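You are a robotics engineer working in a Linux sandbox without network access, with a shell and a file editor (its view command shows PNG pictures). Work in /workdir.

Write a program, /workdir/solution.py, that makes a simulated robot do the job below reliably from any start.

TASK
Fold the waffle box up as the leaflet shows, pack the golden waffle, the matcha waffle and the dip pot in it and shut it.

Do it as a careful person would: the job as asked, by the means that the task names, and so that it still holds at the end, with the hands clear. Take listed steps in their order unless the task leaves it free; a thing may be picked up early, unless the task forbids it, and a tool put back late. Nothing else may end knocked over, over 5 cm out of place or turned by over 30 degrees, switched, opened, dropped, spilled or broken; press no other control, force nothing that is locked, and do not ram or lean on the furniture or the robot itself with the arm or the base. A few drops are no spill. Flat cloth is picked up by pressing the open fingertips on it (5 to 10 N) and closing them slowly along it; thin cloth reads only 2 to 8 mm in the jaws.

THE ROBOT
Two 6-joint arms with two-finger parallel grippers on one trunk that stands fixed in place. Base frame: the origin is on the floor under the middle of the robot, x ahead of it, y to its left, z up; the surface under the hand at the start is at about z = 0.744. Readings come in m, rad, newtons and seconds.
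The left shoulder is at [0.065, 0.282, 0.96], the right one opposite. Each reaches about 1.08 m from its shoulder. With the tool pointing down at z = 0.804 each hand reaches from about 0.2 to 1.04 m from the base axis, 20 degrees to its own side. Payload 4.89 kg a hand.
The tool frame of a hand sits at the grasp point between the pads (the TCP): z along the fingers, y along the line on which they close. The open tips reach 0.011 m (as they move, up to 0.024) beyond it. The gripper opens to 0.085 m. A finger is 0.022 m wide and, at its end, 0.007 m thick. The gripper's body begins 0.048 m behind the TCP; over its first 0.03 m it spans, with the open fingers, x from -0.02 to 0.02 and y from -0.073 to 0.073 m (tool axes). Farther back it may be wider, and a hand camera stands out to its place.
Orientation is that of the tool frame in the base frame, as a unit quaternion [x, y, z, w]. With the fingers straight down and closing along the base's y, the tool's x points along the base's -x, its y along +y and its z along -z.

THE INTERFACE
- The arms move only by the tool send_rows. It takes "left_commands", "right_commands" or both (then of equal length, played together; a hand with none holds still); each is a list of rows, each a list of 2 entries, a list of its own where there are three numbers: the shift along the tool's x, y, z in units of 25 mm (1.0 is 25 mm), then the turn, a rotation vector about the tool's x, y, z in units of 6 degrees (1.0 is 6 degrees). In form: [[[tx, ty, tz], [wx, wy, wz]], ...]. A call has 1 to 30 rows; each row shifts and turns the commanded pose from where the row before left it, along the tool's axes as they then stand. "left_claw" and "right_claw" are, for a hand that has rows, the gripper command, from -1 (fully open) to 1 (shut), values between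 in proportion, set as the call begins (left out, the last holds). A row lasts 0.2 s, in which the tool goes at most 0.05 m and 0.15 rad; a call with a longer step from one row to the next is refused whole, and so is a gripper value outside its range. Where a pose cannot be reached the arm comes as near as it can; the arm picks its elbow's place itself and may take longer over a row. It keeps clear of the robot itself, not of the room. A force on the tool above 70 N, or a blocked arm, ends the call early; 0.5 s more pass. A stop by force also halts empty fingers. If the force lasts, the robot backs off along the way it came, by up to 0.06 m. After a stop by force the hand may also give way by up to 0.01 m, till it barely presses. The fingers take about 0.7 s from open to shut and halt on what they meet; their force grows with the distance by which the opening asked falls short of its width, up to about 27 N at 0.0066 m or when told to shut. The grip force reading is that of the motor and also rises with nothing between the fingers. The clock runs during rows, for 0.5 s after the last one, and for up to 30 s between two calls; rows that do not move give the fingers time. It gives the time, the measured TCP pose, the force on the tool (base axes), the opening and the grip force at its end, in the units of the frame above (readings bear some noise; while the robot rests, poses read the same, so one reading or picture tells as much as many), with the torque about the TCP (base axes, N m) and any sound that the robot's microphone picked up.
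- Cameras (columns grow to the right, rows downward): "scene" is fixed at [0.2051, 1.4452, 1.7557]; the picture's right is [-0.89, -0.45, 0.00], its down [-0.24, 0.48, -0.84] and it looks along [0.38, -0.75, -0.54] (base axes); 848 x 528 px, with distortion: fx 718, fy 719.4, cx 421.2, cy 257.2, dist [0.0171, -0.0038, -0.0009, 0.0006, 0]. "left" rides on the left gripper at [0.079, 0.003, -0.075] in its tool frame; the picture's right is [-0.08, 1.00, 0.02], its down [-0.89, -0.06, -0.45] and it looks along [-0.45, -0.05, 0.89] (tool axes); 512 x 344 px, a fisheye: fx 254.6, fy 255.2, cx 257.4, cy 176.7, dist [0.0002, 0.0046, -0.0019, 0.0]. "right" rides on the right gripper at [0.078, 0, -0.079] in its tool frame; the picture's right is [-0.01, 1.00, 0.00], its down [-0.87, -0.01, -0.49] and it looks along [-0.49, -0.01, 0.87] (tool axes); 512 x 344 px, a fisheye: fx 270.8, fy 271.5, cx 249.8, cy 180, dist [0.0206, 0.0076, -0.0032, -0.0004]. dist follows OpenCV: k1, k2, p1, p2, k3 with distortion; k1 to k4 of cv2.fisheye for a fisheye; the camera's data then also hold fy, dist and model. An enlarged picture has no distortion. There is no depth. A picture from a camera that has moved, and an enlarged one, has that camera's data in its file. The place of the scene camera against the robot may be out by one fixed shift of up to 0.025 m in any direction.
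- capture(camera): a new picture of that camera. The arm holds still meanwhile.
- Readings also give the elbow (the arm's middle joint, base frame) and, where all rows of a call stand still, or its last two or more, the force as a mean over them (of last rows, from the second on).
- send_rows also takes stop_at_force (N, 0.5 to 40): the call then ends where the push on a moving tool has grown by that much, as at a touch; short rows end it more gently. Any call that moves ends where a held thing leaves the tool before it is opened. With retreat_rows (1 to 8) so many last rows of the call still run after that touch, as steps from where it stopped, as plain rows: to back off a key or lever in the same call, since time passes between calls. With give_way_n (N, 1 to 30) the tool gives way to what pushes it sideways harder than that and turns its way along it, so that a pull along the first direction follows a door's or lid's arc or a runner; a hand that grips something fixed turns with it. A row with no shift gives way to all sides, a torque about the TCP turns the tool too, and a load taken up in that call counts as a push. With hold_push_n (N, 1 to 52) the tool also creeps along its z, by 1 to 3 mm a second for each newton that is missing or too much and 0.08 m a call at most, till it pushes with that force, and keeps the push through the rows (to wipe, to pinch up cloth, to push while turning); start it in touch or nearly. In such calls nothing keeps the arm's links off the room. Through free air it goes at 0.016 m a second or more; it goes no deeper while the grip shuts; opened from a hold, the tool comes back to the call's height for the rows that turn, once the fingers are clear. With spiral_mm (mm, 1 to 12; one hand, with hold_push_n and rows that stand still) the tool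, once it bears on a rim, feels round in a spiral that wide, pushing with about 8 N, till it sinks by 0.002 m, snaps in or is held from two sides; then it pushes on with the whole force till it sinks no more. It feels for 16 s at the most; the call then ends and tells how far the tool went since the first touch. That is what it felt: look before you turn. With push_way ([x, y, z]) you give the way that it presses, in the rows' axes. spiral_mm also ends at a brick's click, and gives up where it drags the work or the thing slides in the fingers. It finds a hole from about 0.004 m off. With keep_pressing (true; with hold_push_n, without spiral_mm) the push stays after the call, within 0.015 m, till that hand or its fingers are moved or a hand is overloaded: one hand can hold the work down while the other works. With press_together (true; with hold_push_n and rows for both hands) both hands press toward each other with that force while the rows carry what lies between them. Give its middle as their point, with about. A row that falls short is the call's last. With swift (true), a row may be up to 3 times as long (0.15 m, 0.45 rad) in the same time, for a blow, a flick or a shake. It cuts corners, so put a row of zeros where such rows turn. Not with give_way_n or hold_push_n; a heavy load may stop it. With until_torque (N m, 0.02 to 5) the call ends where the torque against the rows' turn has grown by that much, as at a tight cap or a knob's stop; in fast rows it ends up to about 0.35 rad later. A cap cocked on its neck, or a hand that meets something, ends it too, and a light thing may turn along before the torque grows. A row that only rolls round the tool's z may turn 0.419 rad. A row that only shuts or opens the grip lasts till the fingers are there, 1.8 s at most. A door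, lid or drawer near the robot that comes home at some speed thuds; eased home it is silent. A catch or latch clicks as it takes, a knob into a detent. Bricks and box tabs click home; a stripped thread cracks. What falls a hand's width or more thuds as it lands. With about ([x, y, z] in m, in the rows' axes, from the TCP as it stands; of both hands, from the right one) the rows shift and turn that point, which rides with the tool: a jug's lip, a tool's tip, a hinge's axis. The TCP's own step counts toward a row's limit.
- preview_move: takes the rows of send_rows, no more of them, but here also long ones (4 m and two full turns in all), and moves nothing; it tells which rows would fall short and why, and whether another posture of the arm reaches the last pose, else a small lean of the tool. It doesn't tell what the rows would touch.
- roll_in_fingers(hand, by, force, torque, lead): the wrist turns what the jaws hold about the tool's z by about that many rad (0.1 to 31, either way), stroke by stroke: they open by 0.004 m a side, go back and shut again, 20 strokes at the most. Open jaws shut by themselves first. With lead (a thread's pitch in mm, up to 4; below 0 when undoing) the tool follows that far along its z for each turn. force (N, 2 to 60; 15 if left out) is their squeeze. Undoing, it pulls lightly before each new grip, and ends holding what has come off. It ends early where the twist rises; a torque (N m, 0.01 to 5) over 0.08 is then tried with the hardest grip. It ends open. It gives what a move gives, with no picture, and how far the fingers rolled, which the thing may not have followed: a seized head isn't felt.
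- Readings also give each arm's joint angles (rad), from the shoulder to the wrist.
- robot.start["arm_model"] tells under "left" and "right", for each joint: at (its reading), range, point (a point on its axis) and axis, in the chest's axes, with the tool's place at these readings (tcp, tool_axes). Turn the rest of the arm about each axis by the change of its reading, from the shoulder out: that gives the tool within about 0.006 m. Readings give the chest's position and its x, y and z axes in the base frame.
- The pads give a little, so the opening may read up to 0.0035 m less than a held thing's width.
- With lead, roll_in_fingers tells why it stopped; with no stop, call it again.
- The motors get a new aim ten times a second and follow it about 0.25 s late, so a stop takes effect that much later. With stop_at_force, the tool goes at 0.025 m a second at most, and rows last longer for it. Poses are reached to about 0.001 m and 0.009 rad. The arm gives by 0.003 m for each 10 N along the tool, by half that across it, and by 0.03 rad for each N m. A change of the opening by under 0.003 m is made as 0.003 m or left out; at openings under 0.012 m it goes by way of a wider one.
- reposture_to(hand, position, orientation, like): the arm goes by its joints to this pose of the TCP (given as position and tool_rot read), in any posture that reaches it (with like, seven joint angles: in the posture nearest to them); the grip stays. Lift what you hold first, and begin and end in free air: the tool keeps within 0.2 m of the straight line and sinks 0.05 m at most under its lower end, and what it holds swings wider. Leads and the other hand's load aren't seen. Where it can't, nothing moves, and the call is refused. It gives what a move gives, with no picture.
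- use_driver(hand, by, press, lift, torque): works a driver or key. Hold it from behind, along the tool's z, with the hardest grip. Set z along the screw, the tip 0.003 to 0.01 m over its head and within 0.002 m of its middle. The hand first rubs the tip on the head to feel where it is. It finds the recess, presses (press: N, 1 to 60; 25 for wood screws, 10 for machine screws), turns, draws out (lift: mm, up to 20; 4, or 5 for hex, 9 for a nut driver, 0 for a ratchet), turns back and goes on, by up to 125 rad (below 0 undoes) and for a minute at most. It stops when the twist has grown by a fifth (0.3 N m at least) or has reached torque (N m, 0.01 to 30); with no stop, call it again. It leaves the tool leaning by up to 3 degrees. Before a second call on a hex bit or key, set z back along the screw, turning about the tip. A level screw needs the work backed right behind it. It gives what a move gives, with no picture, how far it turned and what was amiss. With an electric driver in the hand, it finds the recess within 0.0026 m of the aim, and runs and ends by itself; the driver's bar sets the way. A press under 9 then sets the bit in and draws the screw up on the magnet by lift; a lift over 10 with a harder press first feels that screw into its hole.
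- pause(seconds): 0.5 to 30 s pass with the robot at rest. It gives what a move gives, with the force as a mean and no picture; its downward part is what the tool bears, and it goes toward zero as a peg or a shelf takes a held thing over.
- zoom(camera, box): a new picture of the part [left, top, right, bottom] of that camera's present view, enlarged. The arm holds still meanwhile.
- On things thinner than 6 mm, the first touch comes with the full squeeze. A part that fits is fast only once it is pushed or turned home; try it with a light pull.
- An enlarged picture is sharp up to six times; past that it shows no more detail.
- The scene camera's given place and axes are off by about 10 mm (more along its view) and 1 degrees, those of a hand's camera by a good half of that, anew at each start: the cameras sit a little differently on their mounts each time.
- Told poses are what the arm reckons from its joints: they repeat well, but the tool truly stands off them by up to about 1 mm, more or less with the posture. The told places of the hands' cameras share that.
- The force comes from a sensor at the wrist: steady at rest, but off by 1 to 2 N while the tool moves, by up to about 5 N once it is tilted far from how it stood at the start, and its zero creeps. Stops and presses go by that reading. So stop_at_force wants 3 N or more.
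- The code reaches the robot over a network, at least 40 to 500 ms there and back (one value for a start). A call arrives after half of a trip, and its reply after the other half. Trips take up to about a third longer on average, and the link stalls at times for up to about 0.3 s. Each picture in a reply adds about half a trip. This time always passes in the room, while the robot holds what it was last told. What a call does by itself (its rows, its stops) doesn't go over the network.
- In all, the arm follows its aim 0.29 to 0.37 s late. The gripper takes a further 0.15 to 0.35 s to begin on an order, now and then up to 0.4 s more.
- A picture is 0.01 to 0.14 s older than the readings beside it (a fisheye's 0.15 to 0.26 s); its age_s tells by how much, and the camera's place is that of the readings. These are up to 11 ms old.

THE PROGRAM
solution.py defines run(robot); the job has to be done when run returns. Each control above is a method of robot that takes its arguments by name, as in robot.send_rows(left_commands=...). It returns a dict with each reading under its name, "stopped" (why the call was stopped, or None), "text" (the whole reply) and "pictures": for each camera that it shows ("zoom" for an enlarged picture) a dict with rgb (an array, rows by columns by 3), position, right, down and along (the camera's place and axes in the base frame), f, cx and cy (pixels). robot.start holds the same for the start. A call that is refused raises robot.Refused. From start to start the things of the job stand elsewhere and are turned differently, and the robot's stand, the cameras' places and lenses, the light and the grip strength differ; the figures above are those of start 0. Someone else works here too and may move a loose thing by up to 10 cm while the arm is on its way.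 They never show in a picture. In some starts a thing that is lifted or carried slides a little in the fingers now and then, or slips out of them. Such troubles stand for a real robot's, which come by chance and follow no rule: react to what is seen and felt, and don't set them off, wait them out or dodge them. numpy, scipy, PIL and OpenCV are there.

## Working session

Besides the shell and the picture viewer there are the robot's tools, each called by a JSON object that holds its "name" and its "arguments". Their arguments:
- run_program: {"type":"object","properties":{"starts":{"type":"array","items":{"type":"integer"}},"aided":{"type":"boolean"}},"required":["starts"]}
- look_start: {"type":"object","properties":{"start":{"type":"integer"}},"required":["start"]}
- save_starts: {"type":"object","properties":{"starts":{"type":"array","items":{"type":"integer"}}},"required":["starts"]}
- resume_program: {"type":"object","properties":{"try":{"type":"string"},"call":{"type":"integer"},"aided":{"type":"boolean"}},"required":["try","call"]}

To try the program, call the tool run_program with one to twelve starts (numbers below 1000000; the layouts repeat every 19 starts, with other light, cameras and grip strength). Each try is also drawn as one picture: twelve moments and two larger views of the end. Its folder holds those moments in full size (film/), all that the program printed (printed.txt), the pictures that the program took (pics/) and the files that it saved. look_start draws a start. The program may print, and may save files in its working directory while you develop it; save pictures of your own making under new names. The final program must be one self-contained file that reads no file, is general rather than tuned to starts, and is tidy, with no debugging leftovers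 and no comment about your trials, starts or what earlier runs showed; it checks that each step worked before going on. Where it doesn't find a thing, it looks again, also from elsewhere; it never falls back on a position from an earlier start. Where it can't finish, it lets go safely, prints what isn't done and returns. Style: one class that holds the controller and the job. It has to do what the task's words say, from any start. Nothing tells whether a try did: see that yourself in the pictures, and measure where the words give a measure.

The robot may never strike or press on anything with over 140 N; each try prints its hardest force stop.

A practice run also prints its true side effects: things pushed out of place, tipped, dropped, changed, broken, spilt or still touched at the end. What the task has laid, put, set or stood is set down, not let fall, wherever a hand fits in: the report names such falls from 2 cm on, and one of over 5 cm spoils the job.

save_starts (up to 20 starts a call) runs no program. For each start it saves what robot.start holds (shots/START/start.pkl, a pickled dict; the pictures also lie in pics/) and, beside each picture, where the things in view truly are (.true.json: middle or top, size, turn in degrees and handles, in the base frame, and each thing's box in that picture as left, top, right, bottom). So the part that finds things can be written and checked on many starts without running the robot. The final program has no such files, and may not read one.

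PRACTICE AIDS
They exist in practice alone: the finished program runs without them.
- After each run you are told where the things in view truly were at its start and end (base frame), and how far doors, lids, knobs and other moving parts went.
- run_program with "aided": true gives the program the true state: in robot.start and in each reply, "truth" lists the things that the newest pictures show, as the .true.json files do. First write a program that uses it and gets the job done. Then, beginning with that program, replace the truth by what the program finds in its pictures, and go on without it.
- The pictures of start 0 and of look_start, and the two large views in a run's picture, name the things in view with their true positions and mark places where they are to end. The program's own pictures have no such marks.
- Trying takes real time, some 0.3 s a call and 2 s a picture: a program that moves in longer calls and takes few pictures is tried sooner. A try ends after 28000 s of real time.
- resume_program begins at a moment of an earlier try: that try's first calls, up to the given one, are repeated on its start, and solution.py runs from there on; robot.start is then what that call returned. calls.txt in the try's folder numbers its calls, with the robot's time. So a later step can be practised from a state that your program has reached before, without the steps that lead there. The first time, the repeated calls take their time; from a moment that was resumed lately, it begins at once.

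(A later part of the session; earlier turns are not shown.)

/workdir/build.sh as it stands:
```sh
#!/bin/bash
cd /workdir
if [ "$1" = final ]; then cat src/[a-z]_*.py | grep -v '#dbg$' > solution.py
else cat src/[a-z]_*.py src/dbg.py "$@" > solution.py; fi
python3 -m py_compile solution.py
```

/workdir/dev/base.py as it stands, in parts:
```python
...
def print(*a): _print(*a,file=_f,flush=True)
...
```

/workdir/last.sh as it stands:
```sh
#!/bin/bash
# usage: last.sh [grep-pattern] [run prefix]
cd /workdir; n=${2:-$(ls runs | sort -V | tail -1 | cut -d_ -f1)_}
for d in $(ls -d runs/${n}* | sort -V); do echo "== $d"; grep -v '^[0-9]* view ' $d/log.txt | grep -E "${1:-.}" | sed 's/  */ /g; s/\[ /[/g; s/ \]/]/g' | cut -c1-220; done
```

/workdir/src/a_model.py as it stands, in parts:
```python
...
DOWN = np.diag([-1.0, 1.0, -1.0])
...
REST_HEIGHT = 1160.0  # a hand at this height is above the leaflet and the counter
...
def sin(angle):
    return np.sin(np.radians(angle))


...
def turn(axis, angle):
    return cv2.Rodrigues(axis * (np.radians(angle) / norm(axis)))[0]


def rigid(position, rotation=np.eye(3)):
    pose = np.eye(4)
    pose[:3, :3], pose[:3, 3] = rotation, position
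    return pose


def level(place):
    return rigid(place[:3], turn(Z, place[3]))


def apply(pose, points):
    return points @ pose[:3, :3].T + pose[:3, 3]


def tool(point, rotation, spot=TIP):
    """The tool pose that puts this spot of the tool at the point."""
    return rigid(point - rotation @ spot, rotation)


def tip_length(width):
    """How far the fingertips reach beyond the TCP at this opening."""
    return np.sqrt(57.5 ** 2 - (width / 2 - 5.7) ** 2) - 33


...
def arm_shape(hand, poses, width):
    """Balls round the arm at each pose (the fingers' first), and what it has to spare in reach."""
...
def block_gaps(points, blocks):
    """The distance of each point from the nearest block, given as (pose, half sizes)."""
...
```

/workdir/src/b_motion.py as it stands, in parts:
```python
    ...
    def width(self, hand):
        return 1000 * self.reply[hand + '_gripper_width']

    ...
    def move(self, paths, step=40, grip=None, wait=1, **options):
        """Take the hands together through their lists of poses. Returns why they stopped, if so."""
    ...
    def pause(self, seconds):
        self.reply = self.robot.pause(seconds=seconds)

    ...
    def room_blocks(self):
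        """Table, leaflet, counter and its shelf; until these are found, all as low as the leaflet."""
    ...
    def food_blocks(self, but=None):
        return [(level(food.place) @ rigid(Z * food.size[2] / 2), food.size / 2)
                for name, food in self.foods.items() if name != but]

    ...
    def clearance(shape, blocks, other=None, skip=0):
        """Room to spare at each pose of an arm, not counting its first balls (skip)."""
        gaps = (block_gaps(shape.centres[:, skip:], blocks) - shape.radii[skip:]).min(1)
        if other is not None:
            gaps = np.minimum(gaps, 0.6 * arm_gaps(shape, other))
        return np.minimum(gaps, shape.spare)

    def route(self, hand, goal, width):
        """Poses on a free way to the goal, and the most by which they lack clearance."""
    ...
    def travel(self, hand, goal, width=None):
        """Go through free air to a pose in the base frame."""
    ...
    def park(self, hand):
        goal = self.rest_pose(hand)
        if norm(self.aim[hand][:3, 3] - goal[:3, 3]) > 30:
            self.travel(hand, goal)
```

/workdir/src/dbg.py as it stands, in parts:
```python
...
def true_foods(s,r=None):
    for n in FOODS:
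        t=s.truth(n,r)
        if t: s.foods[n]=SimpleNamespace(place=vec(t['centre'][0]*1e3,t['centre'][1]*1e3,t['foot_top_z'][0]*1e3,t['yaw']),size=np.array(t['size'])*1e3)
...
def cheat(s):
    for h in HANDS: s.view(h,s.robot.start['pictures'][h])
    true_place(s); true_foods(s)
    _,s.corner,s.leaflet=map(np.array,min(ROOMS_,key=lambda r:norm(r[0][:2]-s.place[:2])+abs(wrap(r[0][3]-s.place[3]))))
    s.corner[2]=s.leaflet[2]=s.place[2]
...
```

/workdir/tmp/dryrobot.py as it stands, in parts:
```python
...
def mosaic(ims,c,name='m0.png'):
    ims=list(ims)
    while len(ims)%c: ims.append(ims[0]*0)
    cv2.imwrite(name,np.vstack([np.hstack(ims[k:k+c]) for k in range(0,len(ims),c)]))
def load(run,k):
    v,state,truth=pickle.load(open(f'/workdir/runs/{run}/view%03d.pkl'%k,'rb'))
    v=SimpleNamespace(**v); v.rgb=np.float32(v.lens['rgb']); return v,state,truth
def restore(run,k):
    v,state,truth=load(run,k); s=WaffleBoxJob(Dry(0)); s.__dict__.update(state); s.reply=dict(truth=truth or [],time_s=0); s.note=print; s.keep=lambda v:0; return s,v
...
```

{"name": "run_program", "arguments": {"starts": [1,6,10], "aided": true}}

```text
start 1: the program ran to its end; ended at 86 s after 38 calls; force stops 0; side effects: none; picture: runs/056_start1/film.png
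truly, at the start (base frame, m): waffle box middle [0.839, 0.011, 0.742], turned 169.0 degrees; golden waffle middle [0.869, -0.385, 0.75], turned -44.0 degrees; waffle box inside top [0.839, 0.009, 0.744], turned 169.0 degrees; matcha waffle middle [0.648, -0.347, 0.75], turned 113.0 degrees; dip pot middle [0.958, -0.382, 0.753], turned 70.0 degrees; waffle box lid flap middle [0.782, -0.278, 0.742], turned to 0.0 degrees (shut 90.0, open 0.0); waffle box right lid wing middle [0.695, -0.169, 0.742], turned to 0.0 degrees (shut 90.0, open 0.0); waffle box right side middle [0.723, 0.034, 0.742], turned to -0.0 degrees (shut 90.0, open 0.0); waffle box lid middle [0.8, -0.186, 0.742], turned to 0.0 degrees (shut 90.0, open 0.0); waffle box right back ear middle [0.704, -0.067, 0.742], turned to 0.0 degrees (shut 90.0, open 0.0); waffle box right front ear middle [0.743, 0.134, 0.742], turned to -0.0 degrees (shut 90.0, open 0.0); waffle box left lid wing middle [0.905, -0.21, 0.742], turned to 0.0 degrees (shut 90.0, open 0.0)
truly, at the end (base frame, m): waffle box middle [0.839, 0.011, 0.742], turned 169.0 degrees; golden waffle middle [0.872, -0.386, 0.75], turned -44.0 degrees; waffle box inside top [0.839, 0.009, 0.744], turned 169.0 degrees; matcha waffle middle [0.649, -0.345, 0.75], turned 109.0 degrees; dip pot middle [0.958, -0.382, 0.753], turned 70.0 degrees; waffle box lid flap middle [0.782, -0.278, 0.742], turned to 0.0 degrees (shut 90.0, open 0.0); waffle box lid middle [0.8, -0.186, 0.742], turned to 0.0 degrees (shut 90.0, open 0.0); waffle box right lid wing middle [0.695, -0.169, 0.742], turned to 0.0 degrees (shut 90.0, open 0.0); waffle box left lid wing middle [0.905, -0.21, 0.742], turned to 0.0 degrees (shut 90.0, open 0.0); waffle box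 back wall middle [0.819, -0.09, 0.742], turned to -0.0 degrees (shut 90.0, open 0.0); waffle box right back ear middle [0.704, -0.067, 0.742], turned to 0.0 degrees (shut 90.0, open 0.0); waffle box left back ear middle [0.935, -0.112, 0.742], turned to 0.0 degrees (shut 90.0, open 0.0); waffle box right side middle [0.723, 0.034, 0.742], turned to -0.0 degrees (shut 90.0, open 0.0); waffle box left side middle [0.955, -0.012, 0.742], turned to -0.0 degrees (shut 90.0, open 0.0)
truly, parts that move: waffle box lid flap turns from 90 (shut) to 0 (open) degrees: 0 at the start, 0 to 0 on the way, 0 at the end; waffle box right lid wing turns from 90 (shut) to 0 (open) degrees: 0 at the start, 0 to 0 on the way, 0 at the end; waffle box right side turns from 90 (shut) to 0 (open) degrees: -0 at the start, -0 to -0 on the way, -0 at the end; waffle box lid turns from 90 (shut) to 0 (open) degrees: 0 at the start, 0 to 0 on the way, 0 at the end; waffle box right back ear turns from 90 (shut) to 0 (open) degrees: 0 at the start, 0 to 0 on the way, 0 at the end; waffle box right front ear turns from 90 (shut) to 0 (open) degrees: -0 at the start, -0 to -0 on the way, -0 at the end; waffle box left lid wing turns from 90 (shut) to 0 (open) degrees: 0 at the start, 0 to 0 on the way, 0 at the end; waffle box left back ear turns from 90 (shut) to 0 (open) degrees: 0 at the start, 0 to 0 on the way, 0 at the end

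start 6: the program ran to its end; ended at 131 s after 60 calls; force stops 0; side effects: none; picture: runs/056_start6/film.png
truly, at the start (base frame, m): waffle box middle [0.777, 0.012, 0.733], turned -2.0 degrees; golden waffle middle [0.903, -0.308, 0.742], turned -7.0 degrees; waffle box inside top [0.777, 0.014, 0.735], turned -2.0 degrees; matcha waffle middle [0.721, -0.436, 0.742], turned 64.0 degrees; dip pot middle [0.868, -0.399, 0.745], turned 68.0 degrees; waffle box left back ear middle [0.663, 0.119, 0.733], turned to 0.0 degrees (shut 90.0, open 0.0); waffle box left side middle [0.659, 0.017, 0.733], turned to -0.0 degrees (shut 90.0, open 0.0); waffle box left lid wing middle [0.678, 0.22, 0.733], turned to 0.0 degrees (shut 90.0, open 0.0); waffle box left front ear middle [0.655, -0.086, 0.733], turned to -0.0 degrees (shut 90.0, open 0.0); waffle box back wall middle [0.781, 0.115, 0.733], turned to -0.0 degrees (shut 90.0, open 0.0); waffle box lid middle [0.785, 0.213, 0.733], turned to 0.0 degrees (shut 90.0, open 0.0); waffle box inner wall middle [0.77, -0.151, 0.733], turned to -0.0 degrees (shut 90.0, open 0.0); waffle box lid flap middle [0.788, 0.306, 0.733], turned to 0.0 degrees (shut 90.0, open 0.0)
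truly, at the end (base frame, m): waffle box middle [0.777, 0.012, 0.733], turned -2.0 degrees; golden waffle middle [0.903, -0.308, 0.742], turned -7.0 degrees; waffle box inside top [0.777, 0.014, 0.735], turned -2.0 degrees; matcha waffle middle [0.72, -0.436, 0.742], turned 64.0 degrees; dip pot middle [0.867, -0.398, 0.745], turned 68.0 degrees; waffle box inner wall middle [0.77, -0.151, 0.733], turned to -0.0 degrees (shut 90.0, open 0.0); waffle box wall top middle [0.771, -0.121, 0.733], turned to -0.0 degrees (shut 90.0, open 0.0); waffle box right front ear middle [0.89, -0.095, 0.733], turned to -0.0 degrees (shut 90.0, open 0.0); waffle box front wall middle [0.772, -0.091, 0.733], turned to -0.0 degrees (shut 90.0, open 0.0); waffle box left front ear middle [0.655, -0.086, 0.733], turned to -0.0 degrees (shut 90.0, open 0.0); waffle box leaflet middle [1.049, -0.04, 0.864], turned -96.0 degrees; waffle box right side middle [0.895, 0.007, 0.733], turned to -0.0 degrees (shut 90.0, open 0.0)
truly, parts that move: waffle box left back ear turns from 90 (shut) to 0 (open) degrees: 0 at the start, 0 to 0 on the way, 0 at the end; waffle box left side turns from 90 (shut) to 0 (open) degrees: -0 at the start, -0 to -0 on the way, -0 at the end; waffle box left lid wing turns from 90 (shut) to 0 (open) degrees: 0 at the start, 0 to 0 on the way, 0 at the end; waffle box left front ear turns from 90 (shut) to 0 (open) degrees: -0 at the start, -0 to -0 on the way, -0 at the end; waffle box back wall turns from 90 (shut) to 0 (open) degrees: -0 at the start, -0 to -0 on the way, -0 at the end; waffle box lid turns from 90 (shut) to 0 (open) degrees: 0 at the start, 0 to 0 on the way, 0 at the end; waffle box inner wall turns from 90 (shut) to 0 (open) degrees: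 -0 at the start, -0 to -0 on the way, -0 at the end; waffle box lid flap turns from 90 (shut) to 0 (open) degrees: 0 at the start, 0 to 0 on the way, 0 at the end

start 10: the program ran to its end; ended at 168 s after 75 calls; force stops 0; side effects: wb matcha broken; wb dip broken; picture: runs/056_start10/film.png
truly, at the start (base frame, m): waffle box middle [0.805, 0.022, 0.734], turned 149.0 degrees; golden waffle middle [0.667, -0.356, 0.742], turned 168.0 degrees; waffle box inside top [0.804, 0.02, 0.735], turned 149.0 degrees; matcha waffle middle [0.801, -0.366, 0.742], turned 64.0 degrees; dip pot middle [0.874, -0.457, 0.743], turned -38.0 degrees; waffle box lid flap middle [0.653, -0.23, 0.734], turned to 0.0 degrees (shut 90.0, open 0.0); waffle box right back ear middle [0.651, -0.005, 0.734], turned to 0.0 degrees (shut 90.0, open 0.0); waffle box right lid wing middle [0.608, -0.098, 0.734], turned to 0.0 degrees (shut 90.0, open 0.0); waffle box right side middle [0.704, 0.083, 0.734], turned to 0.0 degrees (shut 90.0, open 0.0); waffle box lid middle [0.701, -0.15, 0.734], turned to -0.0 degrees (shut 90.0, open 0.0); waffle box back wall middle [0.752, -0.066, 0.734], turned to -0.0 degrees (shut 90.0, open 0.0); waffle box left lid wing middle [0.791, -0.209, 0.734], turned to 0.0 degrees (shut 90.0, open 0.0); waffle box right front ear middle [0.757, 0.171, 0.734], turned to -0.0 degrees (shut 90.0, open 0.0)
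truly, at the end (base frame, m): waffle box middle [0.805, 0.022, 0.734], turned 149.0 degrees; golden waffle middle [0.667, -0.356, 0.742], turned 168.0 degrees; waffle box inside top [0.804, 0.02, 0.735], turned 149.0 degrees; matcha waffle middle [0.801, -0.365, 0.742], turned 64.0 degrees; dip pot middle [0.874, -0.458, 0.743], turned -37.0 degrees; waffle box left lid wing middle [0.791, -0.209, 0.734], turned to 0.0 degrees (shut 90.0, open 0.0); waffle box leaflet middle [1.064, -0.188, 0.865], turned -113.0 degrees; waffle box lid flap middle [0.653, -0.23, 0.734], turned to 0.0 degrees (shut 90.0, open 0.0); waffle box left back ear middle [0.853, -0.127, 0.734], turned to 0.0 degrees (shut 90.0, open 0.0); waffle box lid middle [0.701, -0.15, 0.734], turned to -0.0 degrees (shut 90.0, open 0.0); waffle box back wall middle [0.752, -0.066, 0.734], turned to -0.0 degrees (shut 90.0, open 0.0); waffle box left side middle [0.906, -0.039, 0.734], turned to -0.0 degrees (shut 90.0, open 0.0)
truly, parts that move: waffle box lid flap turns from 90 (shut) to 0 (open) degrees: 0 at the start, 0 to 0 on the way, 0 at the end; waffle box right back ear turns from 90 (shut) to 0 (open) degrees: 0 at the start, 0 to 0 on the way, 0 at the end; waffle box right lid wing turns from 90 (shut) to 0 (open) degrees: 0 at the start, 0 to 0 on the way, 0 at the end; waffle box right side turns from 90 (shut) to 0 (open) degrees: 0 at the start, 0 to 0 on the way, 0 at the end; waffle box lid turns from 90 (shut) to 0 (open) degrees: -0 at the start, -0 to -0 on the way, -0 at the end; waffle box back wall turns from 90 (shut) to 0 (open) degrees: -0 at the start, -0 to -0 on the way, -0 at the end; waffle box left lid wing turns from 90 (shut) to 0 (open) degrees: 0 at the start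, 0 to 0 on the way, 0 at the end; waffle box right front ear turns from 90 (shut) to 0 (open) degrees: -0 at the start, -0 to -0 on the way, -0 at the end
```

```bash
cd /workdir && ./last.sh | grep -v resync
```

```text
== runs/056_start1
6 golden waffle [103. 48. 20.] gap 25.0 lean 14.999999999999996
28 | 3: 3.1 0.0 3.1 0.3 | 0: 0.3 0.8 0.3 0.0 | -3: -3.2 1.3 -3.6 0.7
30 lifted ([0.756, 0.776], 0) [-0.3 0.4 -0.9] -3.20 1.3
41 >> ['stopped in row 1 (right hand): the held thing left the tool; the commanded pose is now the measured one']
46 {'name': 'golden waffle', 'centre': [0.872, -0.386, 0.75], 'size': [0.103, 0.048, 0.02], 'yaw': -44.0, 'tilt': 0, 'foot_top_z': [0.741, 0.76]}
46 matcha waffle [103. 48. 20.] gap 25.0 lean 1.2074182697257333e-06
65 | 2: 1.7 0.1 1.7 0.0 | -1: -0.7 0.3 -0.7 0.9 | -4: -3.2 1.4 -3.2 0.9
67 lifted ([0.754, 0.774], 0) [-0.4 0.2 -0.8] -3.60 1.2
78 >> ['stopped in row 1 (right hand): the held thing left the tool; the commanded pose is now the measured one']
84 {'name': 'matcha waffle', 'centre': [0.649, -0.345, 0.75], 'size': [0.103, 0.048, 0.02], 'yaw': 109.0, 'tilt': 1, 'foot_top_z': [0.74, 0.76]}
84 dip pot [44. 44. 25.] gap 10.385997145385097 lean 0.0
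86 >> ['the right forearm leant on something, up to 42 N', 'stopped in row 6 (right hand): the arm was blocked; the commanded pose is now the measured one']
86 EXC RuntimeError('the right arm stopped: stopped in row 6 (right hand): the arm was blocked; the commanded pose is now the measured one') [('travel', 466)]
== runs/056_start6
6 golden waffle [102. 48. 22.] gap 23.361131061322283 lean 0.0
29 | 4: 4.4 0.1 4.4 0.0 | 1: 1.1 0.1 1.1 0.0 | -2: -3.2 0.5 -3.2 1.2 | -5: -6.0 1.2 -6.0 0.7
31 lifted ([0.749, 0.771], 0) [-0.2 0.3 -0.8] -6.00 0.6
47 {'name': 'golden waffle', 'centre': [0.903, -0.308, 0.742], 'size': [0.102, 0.048, 0.022], 'yaw': -7.0, 'tilt': 0, 'foot_top_z': [0.732, 0.753]}
47 matcha waffle [102. 48. 22.] gap 25.0 lean 14.999999999999996
63 >> ['stopped in row 5 (right hand): the held thing left the tool; the commanded pose is now the measured one']
70 | 2: 2.0 0.1 2.0 0.1 | -1: -0.4 0.9 -0.4 0.9 | -4: -3.2 0.5 -3.2 1.6 | -7: -8.8 1.8 -8.8 1.5
73 lifted ([0.749, 0.771], 0) [-0.8 -0. -0.3] -8.80 1.6
89 {'name': 'matcha waffle', 'centre': [0.72, -0.436, 0.742], 'size': [0.102, 0.048, 0.022], 'yaw': 64.0, 'tilt': 0, 'foot_top_z': [0.732, 0.753]}
89 dip pot [51. 51. 26.] gap 25.0 lean 0.0
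113 | 4: 4.2 0.1 4.2 0.2 | 1: 0.9 0.0 0.9 0.0 | -2: -1.0 1.6 -1.0 1.2 | -5: -2.1 8.0 -2.1 8.7 | -8: -3.8 16.4 -3.8 16.9
115 lifted ([0.749, 0.774], 0) [-0.1 -0. -0.2] -3.80 16.3
131 {'name': 'dip pot', 'centre': [0.867, -0.398, 0.745], 'size': [0.051, 0.051, 0.026], 'yaw': 68.0, 'tilt': 0, 'foot_top_z': [0.732, 0.757]}
== runs/056_start10
7 golden waffle [99. 46. 21.] gap 25.0 lean 0.0
39 | 4: 4.4 0.0 4.4 0.0 | 1: 1.3 0.1 1.3 0.1 | -2: -1.7 1.2 -1.7 0.6 | -5: -4.4 0.9 -4.4 1.3 | -8: -8.0 2.6 -8.0 2.7 | -11: -10.1 5.0 -10.1 5.0
41 lifted ([0.75, 0.77], 0) [0.7 -0. -0.7] -10.10 5.0
57 {'name': 'golden waffle', 'centre': [0.667, -0.356, 0.742], 'size': [0.099, 0.046, 0.021], 'yaw': 168.0, 'tilt': 0, 'foot_top_z': [0.732, 0.753]}
57 matcha waffle [99. 46. 21.] gap 25.0 lean 0.0
74 >> ['stopped in row 5 (right hand): the held thing left the tool; the commanded pose is now the measured one']
94 | 3: 3.6 0.1 3.6 0.0 | 0: 0.4 0.0 0.4 0.0 | -3: -2.3 0.2 -2.3 0.6 | -6: -6.1 1.8 -6.1 0.9 | -9: -8.4 2.5 -8.4 2.5 | -12: -10.7 4.5 -10.7 4.7 | -30: -27.5 13.6 -27.5 14.4
97 lifted ([0.749, 0.77], 0) [0.1 0.2 -0.3] -27.50 13.3
114 {'name': 'matcha waffle', 'centre': [0.801, -0.365, 0.742], 'size': [0.099, 0.046, 0.021], 'yaw': 64.0, 'tilt': 0, 'foot_top_z': [0.732, 0.753]}
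114 dip pot [50. 50. 22.] gap 25.0 lean 14.999999999999996
129 >> ['heard: crack', 'stopped in row 5 (right hand): the held thing left the tool; the commanded pose is now the measured one']
149 | 3: 3.6 0.0 3.6 0.2 | 0: 0.8 0.0 0.8 0.1 | -3: -2.7 0.1 -2.7 0.0 | -6: -5.7 0.1 -5.7 0.0 | -9: -7.6 4.5 -7.6 4.8 | -12: -8.8 16.9 -8.8 16.7 | -30: -23.5 37.3 -23.5 37.2
151 lifted ([0.748, 0.771], 0) [-0.4 0.7 -0.7] -23.50 36.3
168 {'name': 'dip pot', 'centre': [0.874, -0.458, 0.743], 'size': [0.05, 0.05, 0.022], 'yaw': -37.0, 'tilt': 0, 'foot_top_z': [0.732, 0.755]}
```

```bash
cd /workdir && tail -4 runs/056_start1/calls.txt | cut -c1-300; sed -n 50,62p runs/056_start10/calls.txt | cut -c1-200
```

```text
35 82.4 s send_rows
36 83.7 s send_rows
37 83.8 s capture
38 86.0 s send_rows
50 113.8 s capture
51 116.7 s send_rows
52 116.9 s capture
53 119.0 s send_rows
54 121.3 s send_rows
55 123.0 s pause
56 124.9 s send_rows
57 126.7 s pause
58 128.8 s send_rows
59 130.9 s send_rows
60 132.6 s pause
61 134.6 s send_rows
62 136.3 s pause
```

View /workdir/runs/056_start1/film.png

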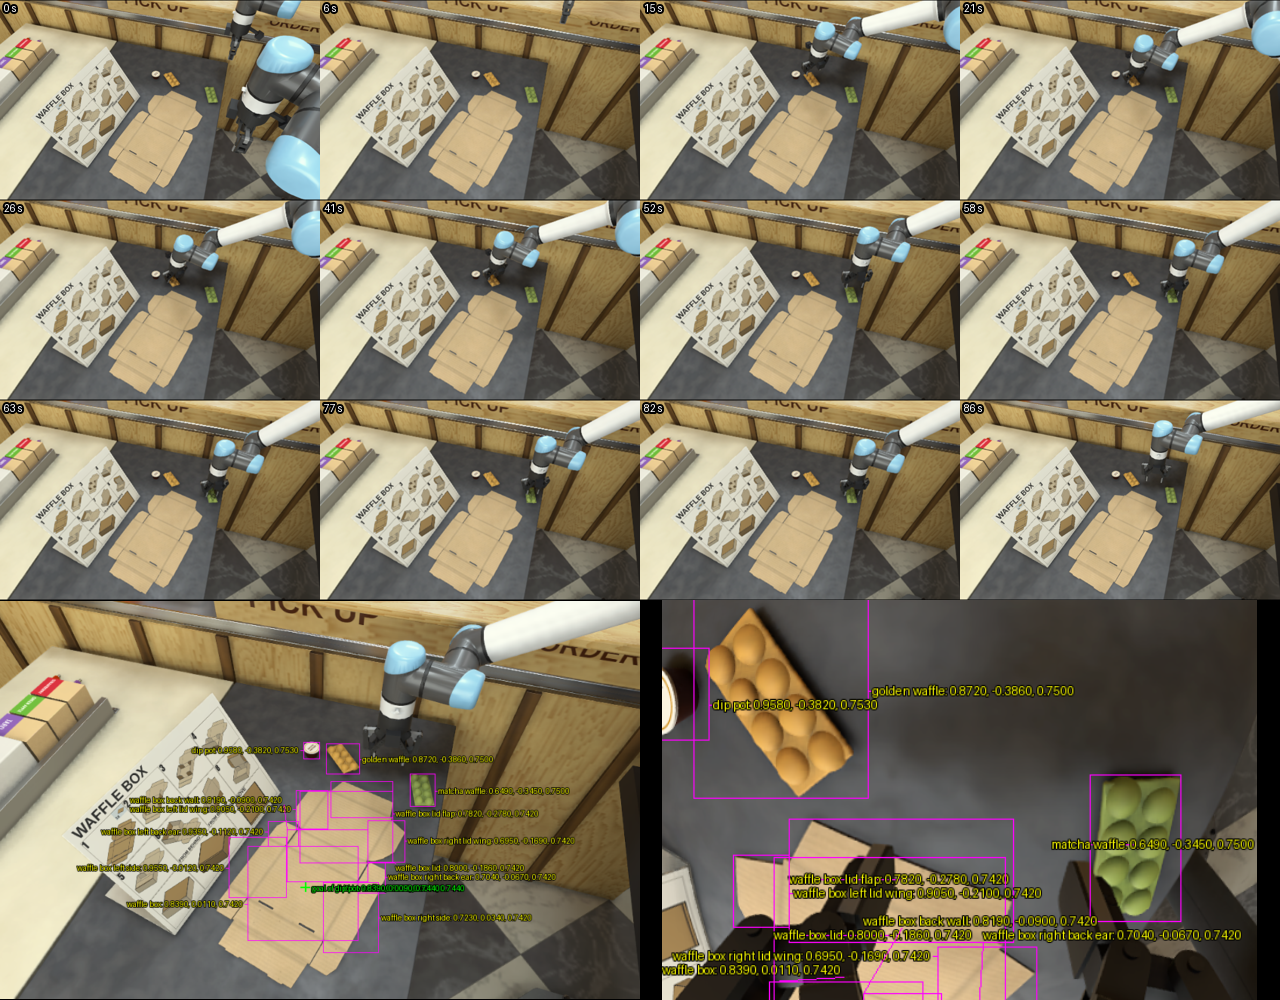

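```bash
cd /workdir
cat > tmp/p1.py <<'EOF'
exec(open('/workdir/tmp/dryrobot.py').read())
ims=[]
for r,ks in (('056_start10',(9,10,11)),('056_start6',(9,10,11))):
    for k in ks:
        v,st,tr=load(r,k); ims.append(np.uint8(v.rgb)[:,:,::-1])
mosaic(ims,3)
s,v=restore('056_start1',8)
f=s.foods['dip pot']; h='right'; n='dip pot'
W=f.size[1]; L=level(f.place)
C=[L@tool(Z*(4+11*sin(l)),turn(Z,a)@turn(Y,l)@turn(Z,fl)@DOWN,Z*tip_length(W)) for l in (0,15,30) for fl in (0,180) for a in (range(0,360,30) if 'pot' in n else (0,180))]
g=np.minimum(25,s.clearance(arm_shape(h,C,W+12),s.room_blocks()[1:]+s.food_blocks(n))); G=C[np.argmax(g)]
s.shape=lambda hh: arm_shape(hh,s.aim[hh],60)
P,lack=s.route(h,rigid(Z*60)@G,64); sh=arm_shape(h,P,64)
gp=block_gaps(sh.centres,s.room_blocks()[2:])-sh.radii
for k in range(len(P)): print(P[k,:3,3],'%.0f'%gp[k].min(),gp[k].argmin(),apply(inv(level(s.corner)),sh.centres[k,gp[k].argmin()]))
print(s.corner)
EOF
python3 tmp/p1.py; grep -h ' room \[' runs/*_start1/log.txt runs/*_start20/log.txt
```

```text
[ 648.  -347.   826.5] -1 35 [-59.2 153.8 328. ]
[ 682.4 -350.9  826.6] -6 35 [-24.9 149.3 328.1]
[ 716.9 -354.8  826.7] -10 35 [  9.4 144.9 328.2]
[ 751.3 -358.7  826.7] -15 35 [ 43.7 140.5 328.2]
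[ 785.8 -362.6  826.8] -19 35 [ 78.1 136.  328.3]
[ 820.2 -366.4  826.9] -23 35 [112.4 131.6 328.4]
[ 854.7 -370.3  826.9] -28 35 [146.7 127.1 328.4]
[ 889.1 -374.2  827. ] -32 35 [181.1 122.6 328.5]
[ 923.6 -378.1  827.1] -37 35 [215.4 118.2 328.6]
[ 958.  -382.   827.1] -41 35 [249.7 113.7 328.6]
[ 958.  -382.   827.1] -41 35 [249.7 113.7 328.6]
[ 593.5 -650.4  740.5    1. ]
29 room [ 601.  -641.5  745.6    1.5] [1018.5  -14.9  745.6   -8.2]
56 room [ 601.3 -646.6  740.1    1.5] [1019.5  -17.5  740.1   -8.2]
29 room [ 601.  -641.6  745.2    1.5] [1018.5  -16.4  745.2   -8.2]
57 room [ 601.2 -646.6  740.3    1.5] [1019.5  -16.   740.3   -8.6]
26 room [ 599.7 -644.7  743.6    1.5] [1017.   -13.9  743.6   -8.6]
54 room [ 600.5 -649.3  740.9    1.5] [1018.   -15.5  740.9   -8.6]
```

View /workdir/tmp/m0.png

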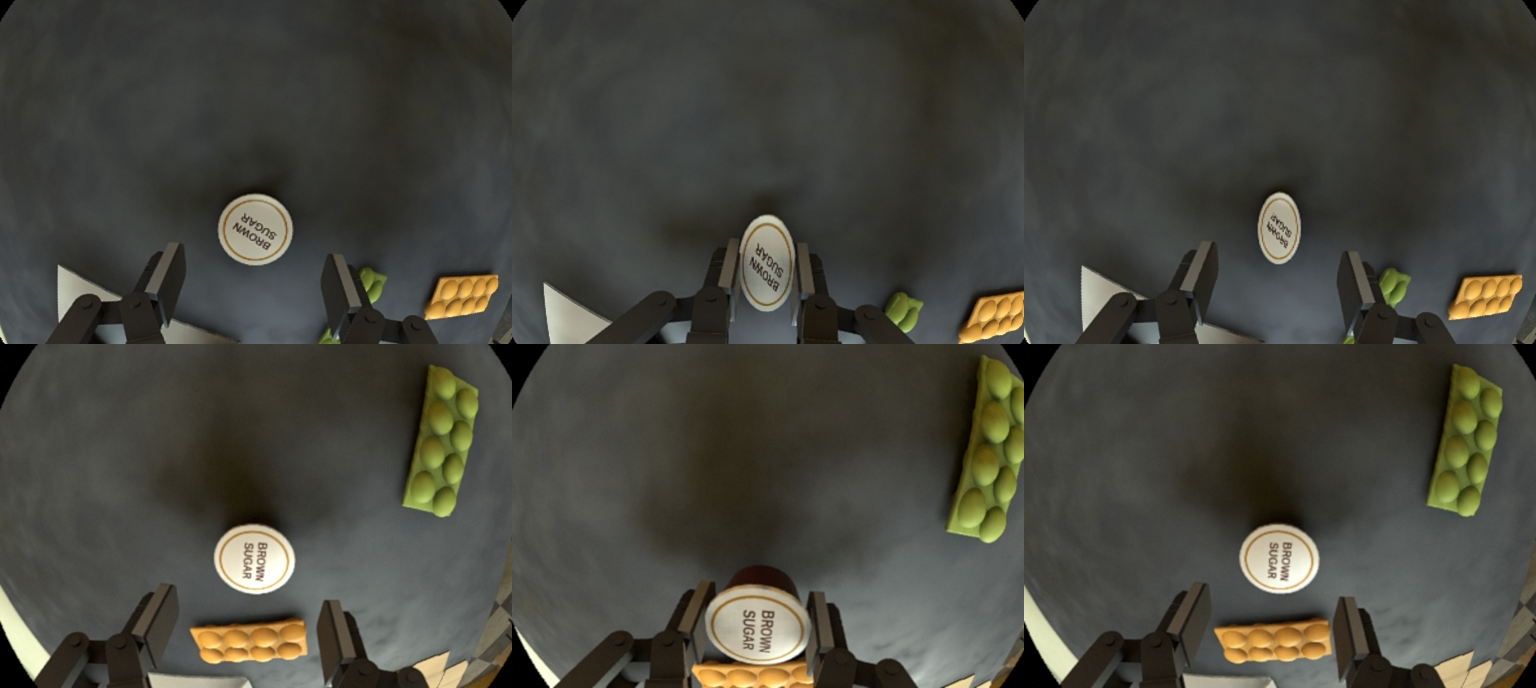

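```bash
cd /workdir && cat > dev/x8.py <<'EOF'
def trial(s):
    cheat(s); s.heard_log=lambda:0
    s.move({hand: [rigid(Z * max(0, REST_HEIGHT - aim[2, 3])) @ aim] for hand, aim in s.aim.items()})
    n='dip pot'; f=s.foods[n]; h='right'; s.park('left')
    W=f.size[1]; L=level(f.place); s.note(f.size)
    def sg(w):
        s.move({h:[s.aim[h]]},grip={h:w},wait=4); t=s.reply['text']; s.pause(0.7); t+=s.reply['text']
        return '%.1f/%.1f%s%s'%(s.width(h)-W,s.reply[h+'_grasp_force'],'L'*('left the' in t),' CRACK'*('crack' in t))
    s.carried=1
    for d in (1,1.7,2.4,3.1,4,5,6.5,8,10,12):
      for l in (0,15,30):
        C=[L@tool(Z*(12+11*sin(l)),turn(Z,a)@turn(Y,l)@turn(Z,fl)@DOWN,Z*(tip_length(W)-8)) for fl in (0,180) for a in range(0,360,30)]
        g=np.minimum(25,np.minimum(*[s.clearance(arm_shape(h,rigid(Z*z)@np.array(C),W+20),s.room_blocks()[1:]+s.food_blocks(n)) for z in (0,40)])); G=C[np.argmax(g)]
        if g.max()<0: continue
        s.travel(h,rigid(Z*40)@G,W+20); s.move({h:[G]},step=15)
        o='d%g l%d:'%(d,l)
        for pre in (3.5,None):
            if pre: o+=' ('+sg(W-d+pre)+')'
            o+=' '+sg(W-d); sg(W+20)
        s.note(o); s.move({h:[rigid(Z*40)@G]})
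        if 'CRACK' in o: return
EOF
./build.sh dev/x8.py
```

```text
(no output)
```

{"name": "run_program", "arguments": {"starts": [6,10,25], "aided": true}}

```text
start 6: the program ran to its end; ended at 380 s after 211 calls; force stops 0; side effects: wb dip broken; picture: runs/057_start6/film.png
truly, at the start (base frame, m): waffle box middle [0.777, 0.012, 0.733], turned -2.0 degrees; golden waffle middle [0.903, -0.308, 0.742], turned -7.0 degrees; waffle box inside top [0.777, 0.014, 0.735], turned -2.0 degrees; matcha waffle middle [0.721, -0.436, 0.742], turned 64.0 degrees; dip pot middle [0.868, -0.399, 0.745], turned 68.0 degrees; waffle box left back ear middle [0.663, 0.119, 0.733], turned to 0.0 degrees (shut 90.0, open 0.0); waffle box left side middle [0.659, 0.017, 0.733], turned to -0.0 degrees (shut 90.0, open 0.0); waffle box left lid wing middle [0.678, 0.22, 0.733], turned to 0.0 degrees (shut 90.0, open 0.0); waffle box left front ear middle [0.655, -0.086, 0.733], turned to -0.0 degrees (shut 90.0, open 0.0); waffle box back wall middle [0.781, 0.115, 0.733], turned to -0.0 degrees (shut 90.0, open 0.0); waffle box lid middle [0.785, 0.213, 0.733], turned to 0.0 degrees (shut 90.0, open 0.0); waffle box inner wall middle [0.77, -0.151, 0.733], turned to -0.0 degrees (shut 90.0, open 0.0); waffle box lid flap middle [0.788, 0.306, 0.733], turned to 0.0 degrees (shut 90.0, open 0.0)
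truly, at the end (base frame, m): waffle box middle [0.777, 0.012, 0.733], turned -2.0 degrees; golden waffle middle [0.903, -0.308, 0.742], turned -7.0 degrees; waffle box inside top [0.777, 0.014, 0.735], turned -2.0 degrees; matcha waffle middle [0.721, -0.436, 0.742], turned 64.0 degrees; dip pot middle [0.868, -0.399, 0.745], turned 68.0 degrees; waffle box inner wall middle [0.77, -0.151, 0.733], turned to -0.0 degrees (shut 90.0, open 0.0); waffle box wall top middle [0.771, -0.121, 0.733], turned to -0.0 degrees (shut 90.0, open 0.0); waffle box right front ear middle [0.89, -0.095, 0.733], turned to -0.0 degrees (shut 90.0, open 0.0); waffle box front wall middle [0.772, -0.091, 0.733], turned to -0.0 degrees (shut 90.0, open 0.0); waffle box left front ear middle [0.655, -0.086, 0.733], turned to -0.0 degrees (shut 90.0, open 0.0); waffle box leaflet middle [1.049, -0.04, 0.864], turned -96.0 degrees; waffle box right side middle [0.895, 0.007, 0.733], turned to -0.0 degrees (shut 90.0, open 0.0)
truly, parts that move: waffle box left back ear turns from 90 (shut) to 0 (open) degrees: 0 at the start, 0 to 0 on the way, 0 at the end; waffle box left side turns from 90 (shut) to 0 (open) degrees: -0 at the start, -0 to -0 on the way, -0 at the end; waffle box left lid wing turns from 90 (shut) to 0 (open) degrees: 0 at the start, 0 to 0 on the way, 0 at the end; waffle box left front ear turns from 90 (shut) to 0 (open) degrees: -0 at the start, -0 to -0 on the way, -0 at the end; waffle box back wall turns from 90 (shut) to 0 (open) degrees: -0 at the start, -0 to -0 on the way, -0 at the end; waffle box lid turns from 90 (shut) to 0 (open) degrees: 0 at the start, 0 to 0 on the way, 0 at the end; waffle box inner wall turns from 90 (shut) to 0 (open) degrees: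 -0 at the start, -0 to -0 on the way, -0 at the end; waffle box lid flap turns from 90 (shut) to 0 (open) degrees: 0 at the start, 0 to 0 on the way, 0 at the end

start 10: the program ran to its end; ended at 163 s after 81 calls; force stops 0; side effects: wb dip broken; picture: runs/057_start10/film.png
truly, at the start (base frame, m): waffle box middle [0.805, 0.022, 0.734], turned 149.0 degrees; golden waffle middle [0.667, -0.356, 0.742], turned 168.0 degrees; waffle box inside top [0.804, 0.02, 0.735], turned 149.0 degrees; matcha waffle middle [0.801, -0.366, 0.742], turned 64.0 degrees; dip pot middle [0.874, -0.457, 0.743], turned -38.0 degrees; waffle box lid flap middle [0.653, -0.23, 0.734], turned to 0.0 degrees (shut 90.0, open 0.0); waffle box right back ear middle [0.651, -0.005, 0.734], turned to 0.0 degrees (shut 90.0, open 0.0); waffle box right lid wing middle [0.608, -0.098, 0.734], turned to 0.0 degrees (shut 90.0, open 0.0); waffle box right side middle [0.704, 0.083, 0.734], turned to 0.0 degrees (shut 90.0, open 0.0); waffle box lid middle [0.701, -0.15, 0.734], turned to -0.0 degrees (shut 90.0, open 0.0); waffle box back wall middle [0.752, -0.066, 0.734], turned to -0.0 degrees (shut 90.0, open 0.0); waffle box left lid wing middle [0.791, -0.209, 0.734], turned to 0.0 degrees (shut 90.0, open 0.0); waffle box right front ear middle [0.757, 0.171, 0.734], turned to -0.0 degrees (shut 90.0, open 0.0)
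truly, at the end (base frame, m): waffle box middle [0.805, 0.022, 0.734], turned 149.0 degrees; golden waffle middle [0.667, -0.356, 0.742], turned 168.0 degrees; waffle box inside top [0.804, 0.02, 0.735], turned 149.0 degrees; matcha waffle middle [0.801, -0.366, 0.742], turned 64.0 degrees; dip pot middle [0.874, -0.457, 0.743], turned -38.0 degrees; waffle box left lid wing middle [0.791, -0.209, 0.734], turned to 0.0 degrees (shut 90.0, open 0.0); waffle box lid flap middle [0.653, -0.23, 0.734], turned to 0.0 degrees (shut 90.0, open 0.0); waffle box leaflet middle [1.064, -0.188, 0.865], turned -113.0 degrees; waffle box left back ear middle [0.853, -0.127, 0.734], turned to 0.0 degrees (shut 90.0, open 0.0); waffle box lid middle [0.701, -0.15, 0.734], turned to -0.0 degrees (shut 90.0, open 0.0); waffle box back wall middle [0.752, -0.066, 0.734], turned to -0.0 degrees (shut 90.0, open 0.0); waffle box left side middle [0.906, -0.039, 0.734], turned to -0.0 degrees (shut 90.0, open 0.0); waffle box right lid wing middle [0.608, -0.098, 0.734], turned to 0.0 degrees (shut 90.0, open 0.0)
truly, parts that move: waffle box lid flap turns from 90 (shut) to 0 (open) degrees: 0 at the start, 0 to 0 on the way, 0 at the end; waffle box right back ear turns from 90 (shut) to 0 (open) degrees: 0 at the start, 0 to 0 on the way, 0 at the end; waffle box right lid wing turns from 90 (shut) to 0 (open) degrees: 0 at the start, 0 to 0 on the way, 0 at the end; waffle box right side turns from 90 (shut) to 0 (open) degrees: 0 at the start, 0 to 0 on the way, 0 at the end; waffle box lid turns from 90 (shut) to 0 (open) degrees: -0 at the start, -0 to -0 on the way, -0 at the end; waffle box back wall turns from 90 (shut) to 0 (open) degrees: -0 at the start, -0 to -0 on the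 way, -0 at the end; waffle box left lid wing turns from 90 (shut) to 0 (open) degrees: 0 at the start, 0 to 0 on the way, 0 at the end; waffle box right front ear turns from 90 (shut) to 0 (open) degrees: -0 at the start, -0 to -0 on the way, -0 at the end

start 25: the program ran to its end; ended at 162 s after 94 calls; force stops 0; side effects: wb dip broken; picture: runs/057_start25/film.png
truly, at the start (base frame, m): waffle box middle [0.777, 0.012, 0.733], turned -2.0 degrees; golden waffle middle [0.903, -0.308, 0.742], turned -7.0 degrees; waffle box inside top [0.777, 0.014, 0.735], turned -2.0 degrees; matcha waffle middle [0.721, -0.436, 0.742], turned 64.0 degrees; dip pot middle [0.868, -0.399, 0.745], turned 68.0 degrees; waffle box left back ear middle [0.663, 0.119, 0.733], turned to 0.0 degrees (shut 90.0, open 0.0); waffle box left lid wing middle [0.678, 0.22, 0.733], turned to 0.0 degrees (shut 90.0, open 0.0); waffle box left side middle [0.659, 0.017, 0.733], turned to -0.0 degrees (shut 90.0, open 0.0); waffle box back wall middle [0.781, 0.115, 0.733], turned to -0.0 degrees (shut 90.0, open 0.0); waffle box lid middle [0.785, 0.213, 0.733], turned to 0.0 degrees (shut 90.0, open 0.0); waffle box lid flap middle [0.788, 0.306, 0.733], turned to 0.0 degrees (shut 90.0, open 0.0); waffle box left front ear middle [0.655, -0.086, 0.733], turned to -0.0 degrees (shut 90.0, open 0.0); waffle box right back ear middle [0.899, 0.11, 0.733], turned to 0.0 degrees (shut 90.0, open 0.0); waffle box right lid wing middle [0.892, 0.212, 0.733], turned to 0.0 degrees (shut 90.0, open 0.0); waffle box front wall middle [0.772, -0.091, 0.733], turned to -0.0 degrees (shut 90.0, open 0.0); waffle box right side middle [0.895, 0.007, 0.733], turned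 to -0.0 degrees (shut 90.0, open 0.0)
truly, at the end (base frame, m): waffle box middle [0.777, 0.012, 0.733], turned -2.0 degrees; golden waffle middle [0.903, -0.308, 0.742], turned -7.0 degrees; waffle box inside top [0.777, 0.014, 0.735], turned -2.0 degrees; matcha waffle middle [0.721, -0.436, 0.742], turned 64.0 degrees; dip pot middle [0.868, -0.399, 0.745], turned 68.0 degrees; waffle box inner wall middle [0.77, -0.151, 0.733], turned to -0.0 degrees (shut 90.0, open 0.0); waffle box wall top middle [0.771, -0.121, 0.733], turned to -0.0 degrees (shut 90.0, open 0.0); waffle box right front ear middle [0.89, -0.095, 0.733], turned to -0.0 degrees (shut 90.0, open 0.0); waffle box front wall middle [0.772, -0.091, 0.733], turned to -0.0 degrees (shut 90.0, open 0.0); waffle box left front ear middle [0.655, -0.086, 0.733], turned to -0.0 degrees (shut 90.0, open 0.0); waffle box leaflet middle [1.049, -0.04, 0.864], turned -96.0 degrees; waffle box right side middle [0.895, 0.007, 0.733], turned to -0.0 degrees (shut 90.0, open 0.0)
truly, parts that move: waffle box left back ear turns from 90 (shut) to 0 (open) degrees: 0 at the start, 0 to 0 on the way, 0 at the end; waffle box left lid wing turns from 90 (shut) to 0 (open) degrees: 0 at the start, 0 to 0 on the way, 0 at the end; waffle box left side turns from 90 (shut) to 0 (open) degrees: -0 at the start, -0 to -0 on the way, -0 at the end; waffle box back wall turns from 90 (shut) to 0 (open) degrees: -0 at the start, -0 to -0 on the way, -0 at the end; waffle box lid turns from 90 (shut) to 0 (open) degrees: 0 at the start, 0 to 0 on the way, 0 at the end; waffle box lid flap turns from 90 (shut) to 0 (open) degrees: 0 at the start, 0 to 0 on the way, 0 at the end; waffle box left front ear turns from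 90 (shut) to 0 (open) degrees: -0 at the start, -0 to -0 on the way, -0 at the end; waffle box right back ear turns from 90 (shut) to 0 (open) degrees: 0 at the start, 0 to 0 on the way, 0 at the end
```

```bash
cd /workdir && ./last.sh | grep -v resync
```

```text
== runs/057_start6
6 [51. 51. 26.]
32 d1 l0: (2.2/0.1) -0.6/0.3 -0.6/0.0
54 d1 l15: (2.2/0.1) -0.6/0.2 -0.6/0.1
78 d1 l30: (2.2/0.0) -0.6/0.2 -0.6/0.1
101 d1.7 l0: (2.6/0.1) -1.0/1.1 -1.0/0.4
124 d1.7 l15: (2.2/0.1) -1.0/2.2 -1.0/1.1
146 d1.7 l30: (1.8/0.1) -1.0/2.6 -1.0/1.3
170 d2.4 l0: (0.9/0.1) -0.6/0.1L -2.6/0.3
193 d2.4 l15: (1.4/0.0) -2.1/0.7 -2.1/0.2
216 d2.4 l30: (1.8/0.0) -2.1/0.5 -2.1/0.5
239 d3.1 l0: (0.7/0.0) -2.6/1.3 -2.6/1.2
262 d3.1 l15: (0.2/0.1) -2.1/0.9 -2.1/0.0
285 d3.1 l30: (0.7/0.0) -2.6/1.7 -2.6/0.5
309 d4 l0: (-0.6/0.1) -3.8/0.8L -3.4/0.6
332 d4 l15: (-0.6/0.2) -3.4/0.4 -3.4/0.2
355 d4 l30: (-0.6/0.1) -3.4/0.2 -3.4/0.0
378 d5 l0: (-1.4/0.0) -4.2/3.1 -4.2/1.1L CRACK
== runs/057_start10
7 [50. 50. 22.]
34 d1 l15: (2.5/0.1) -0.9/0.2 -0.4/0.7
59 d1 l30: (2.5/0.1) -0.4/1.4 0.0/0.7
85 d1.7 l15: (1.7/0.0) -0.9/1.3 -0.9/1.3
110 d1.7 l30: (2.1/0.2) -0.9/4.1 -0.9/3.0
136 d2.4 l15: (0.8/0.0) -1.7/3.5L -1.3/2.0
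161 d2.4 l30: (1.2/0.0) -1.3/6.2 -2.3/0.0L CRACK
== runs/057_start25
6 [51. 51. 26.]
30 d1 l0: (2.3/0.1) -0.7/0.4 -0.7/0.3
52 d1 l15: (2.3/0.0) -0.7/0.9 -0.7/0.4
73 d1 l30: (2.3/0.0) -0.7/0.1 -0.7/0.8
95 d1.7 l0: (2.6/0.1) -1.4/0.6 -1.4/0.8
116 d1.7 l15: (1.9/0.0) -1.0/0.5 -1.0/0.6
138 d1.7 l30: (1.9/0.0) -1.0/0.9 -1.0/0.5
160 d2.4 l0: (1.2/0.1) -1.8/0.1L CRACK -1.8/0.0
```

```bash
cd /workdir
cat > dev/x8.py <<'EOF'
def trial(s):
    cheat(s); s.heard_log=lambda:0
    s.move({hand: [rigid(Z * max(0, REST_HEIGHT - aim[2, 3])) @ aim] for hand, aim in s.aim.items()})
    n='dip pot'; f=s.foods[n]; h='right'; s.park('left')
    W=f.size[1]; s.note(f.size); ev=[]
    def sg(w,k=0):
        s.move({h:[s.aim[h]]},grip={h:w},wait=2); t=s.reply['text']; F=[s.reply[h+'_grasp_force']]
        for _ in range(k): s.pause(0.5); t+=s.reply['text']; F.append(s.reply[h+'_grasp_force'])
        ev.append('L'*('left the' in t)+'CRACK'*('crack' in t))
        return np.mean(F)
    s.carried=1
    for i in range(12):
        l=(15,30,0)[i%3]; true_foods(s); L=level(np.r_[s.foods[n].place[:2],f.place[2:]])
        C=[L@tool(Z*(12+11*sin(l)),turn(Z,a)@turn(Y,l)@turn(Z,fl)@DOWN,Z*(tip_length(W)-8)) for fl in (0,180) for a in range(0,360,30)]
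        g=np.minimum(25,np.minimum(*[s.clearance(arm_shape(h,rigid(Z*z)@np.array(C),W+20),s.room_blocks()[1:]+s.food_blocks(n)) for z in (0,40)])); G=C[np.argmax(g)]
        if g.max()<0: continue
        G=G@rigid(Y*(-2,0,2,1)[i%4])
        s.travel(h,rigid(Z*40)@G,W+20); s.move({h:[G]},step=15)
        o='l%d:'%l
        for d in np.arange(-0.3+0.13*(i%3),3,0.4):
            sg(W-d+4); F=sg(W-d,3); o+=' %.1f/%.2f%s'%(d,F,ev[-1])
            if F>0.4: break
        if i%4:
            F=sg(W-d-3.5,1); o+=' => %.1f/%.1f%s'%(s.width(h)-W,F,ev[-1])
        s.move({h:[rigid(Z*12)@G]},wait=3); t=s.truth(n); o+=' up %.0f'%(t['foot_top_z'][0]*1e3-f.place[2]); s.move({h:[G]})
        sg(W+20); s.note(o,ev[-1]); s.move({h:[rigid(Z*40)@G]})
        if 'CRACK' in ''.join(ev): return
EOF
./build.sh dev/x8.py
```

```text
(no output)
```

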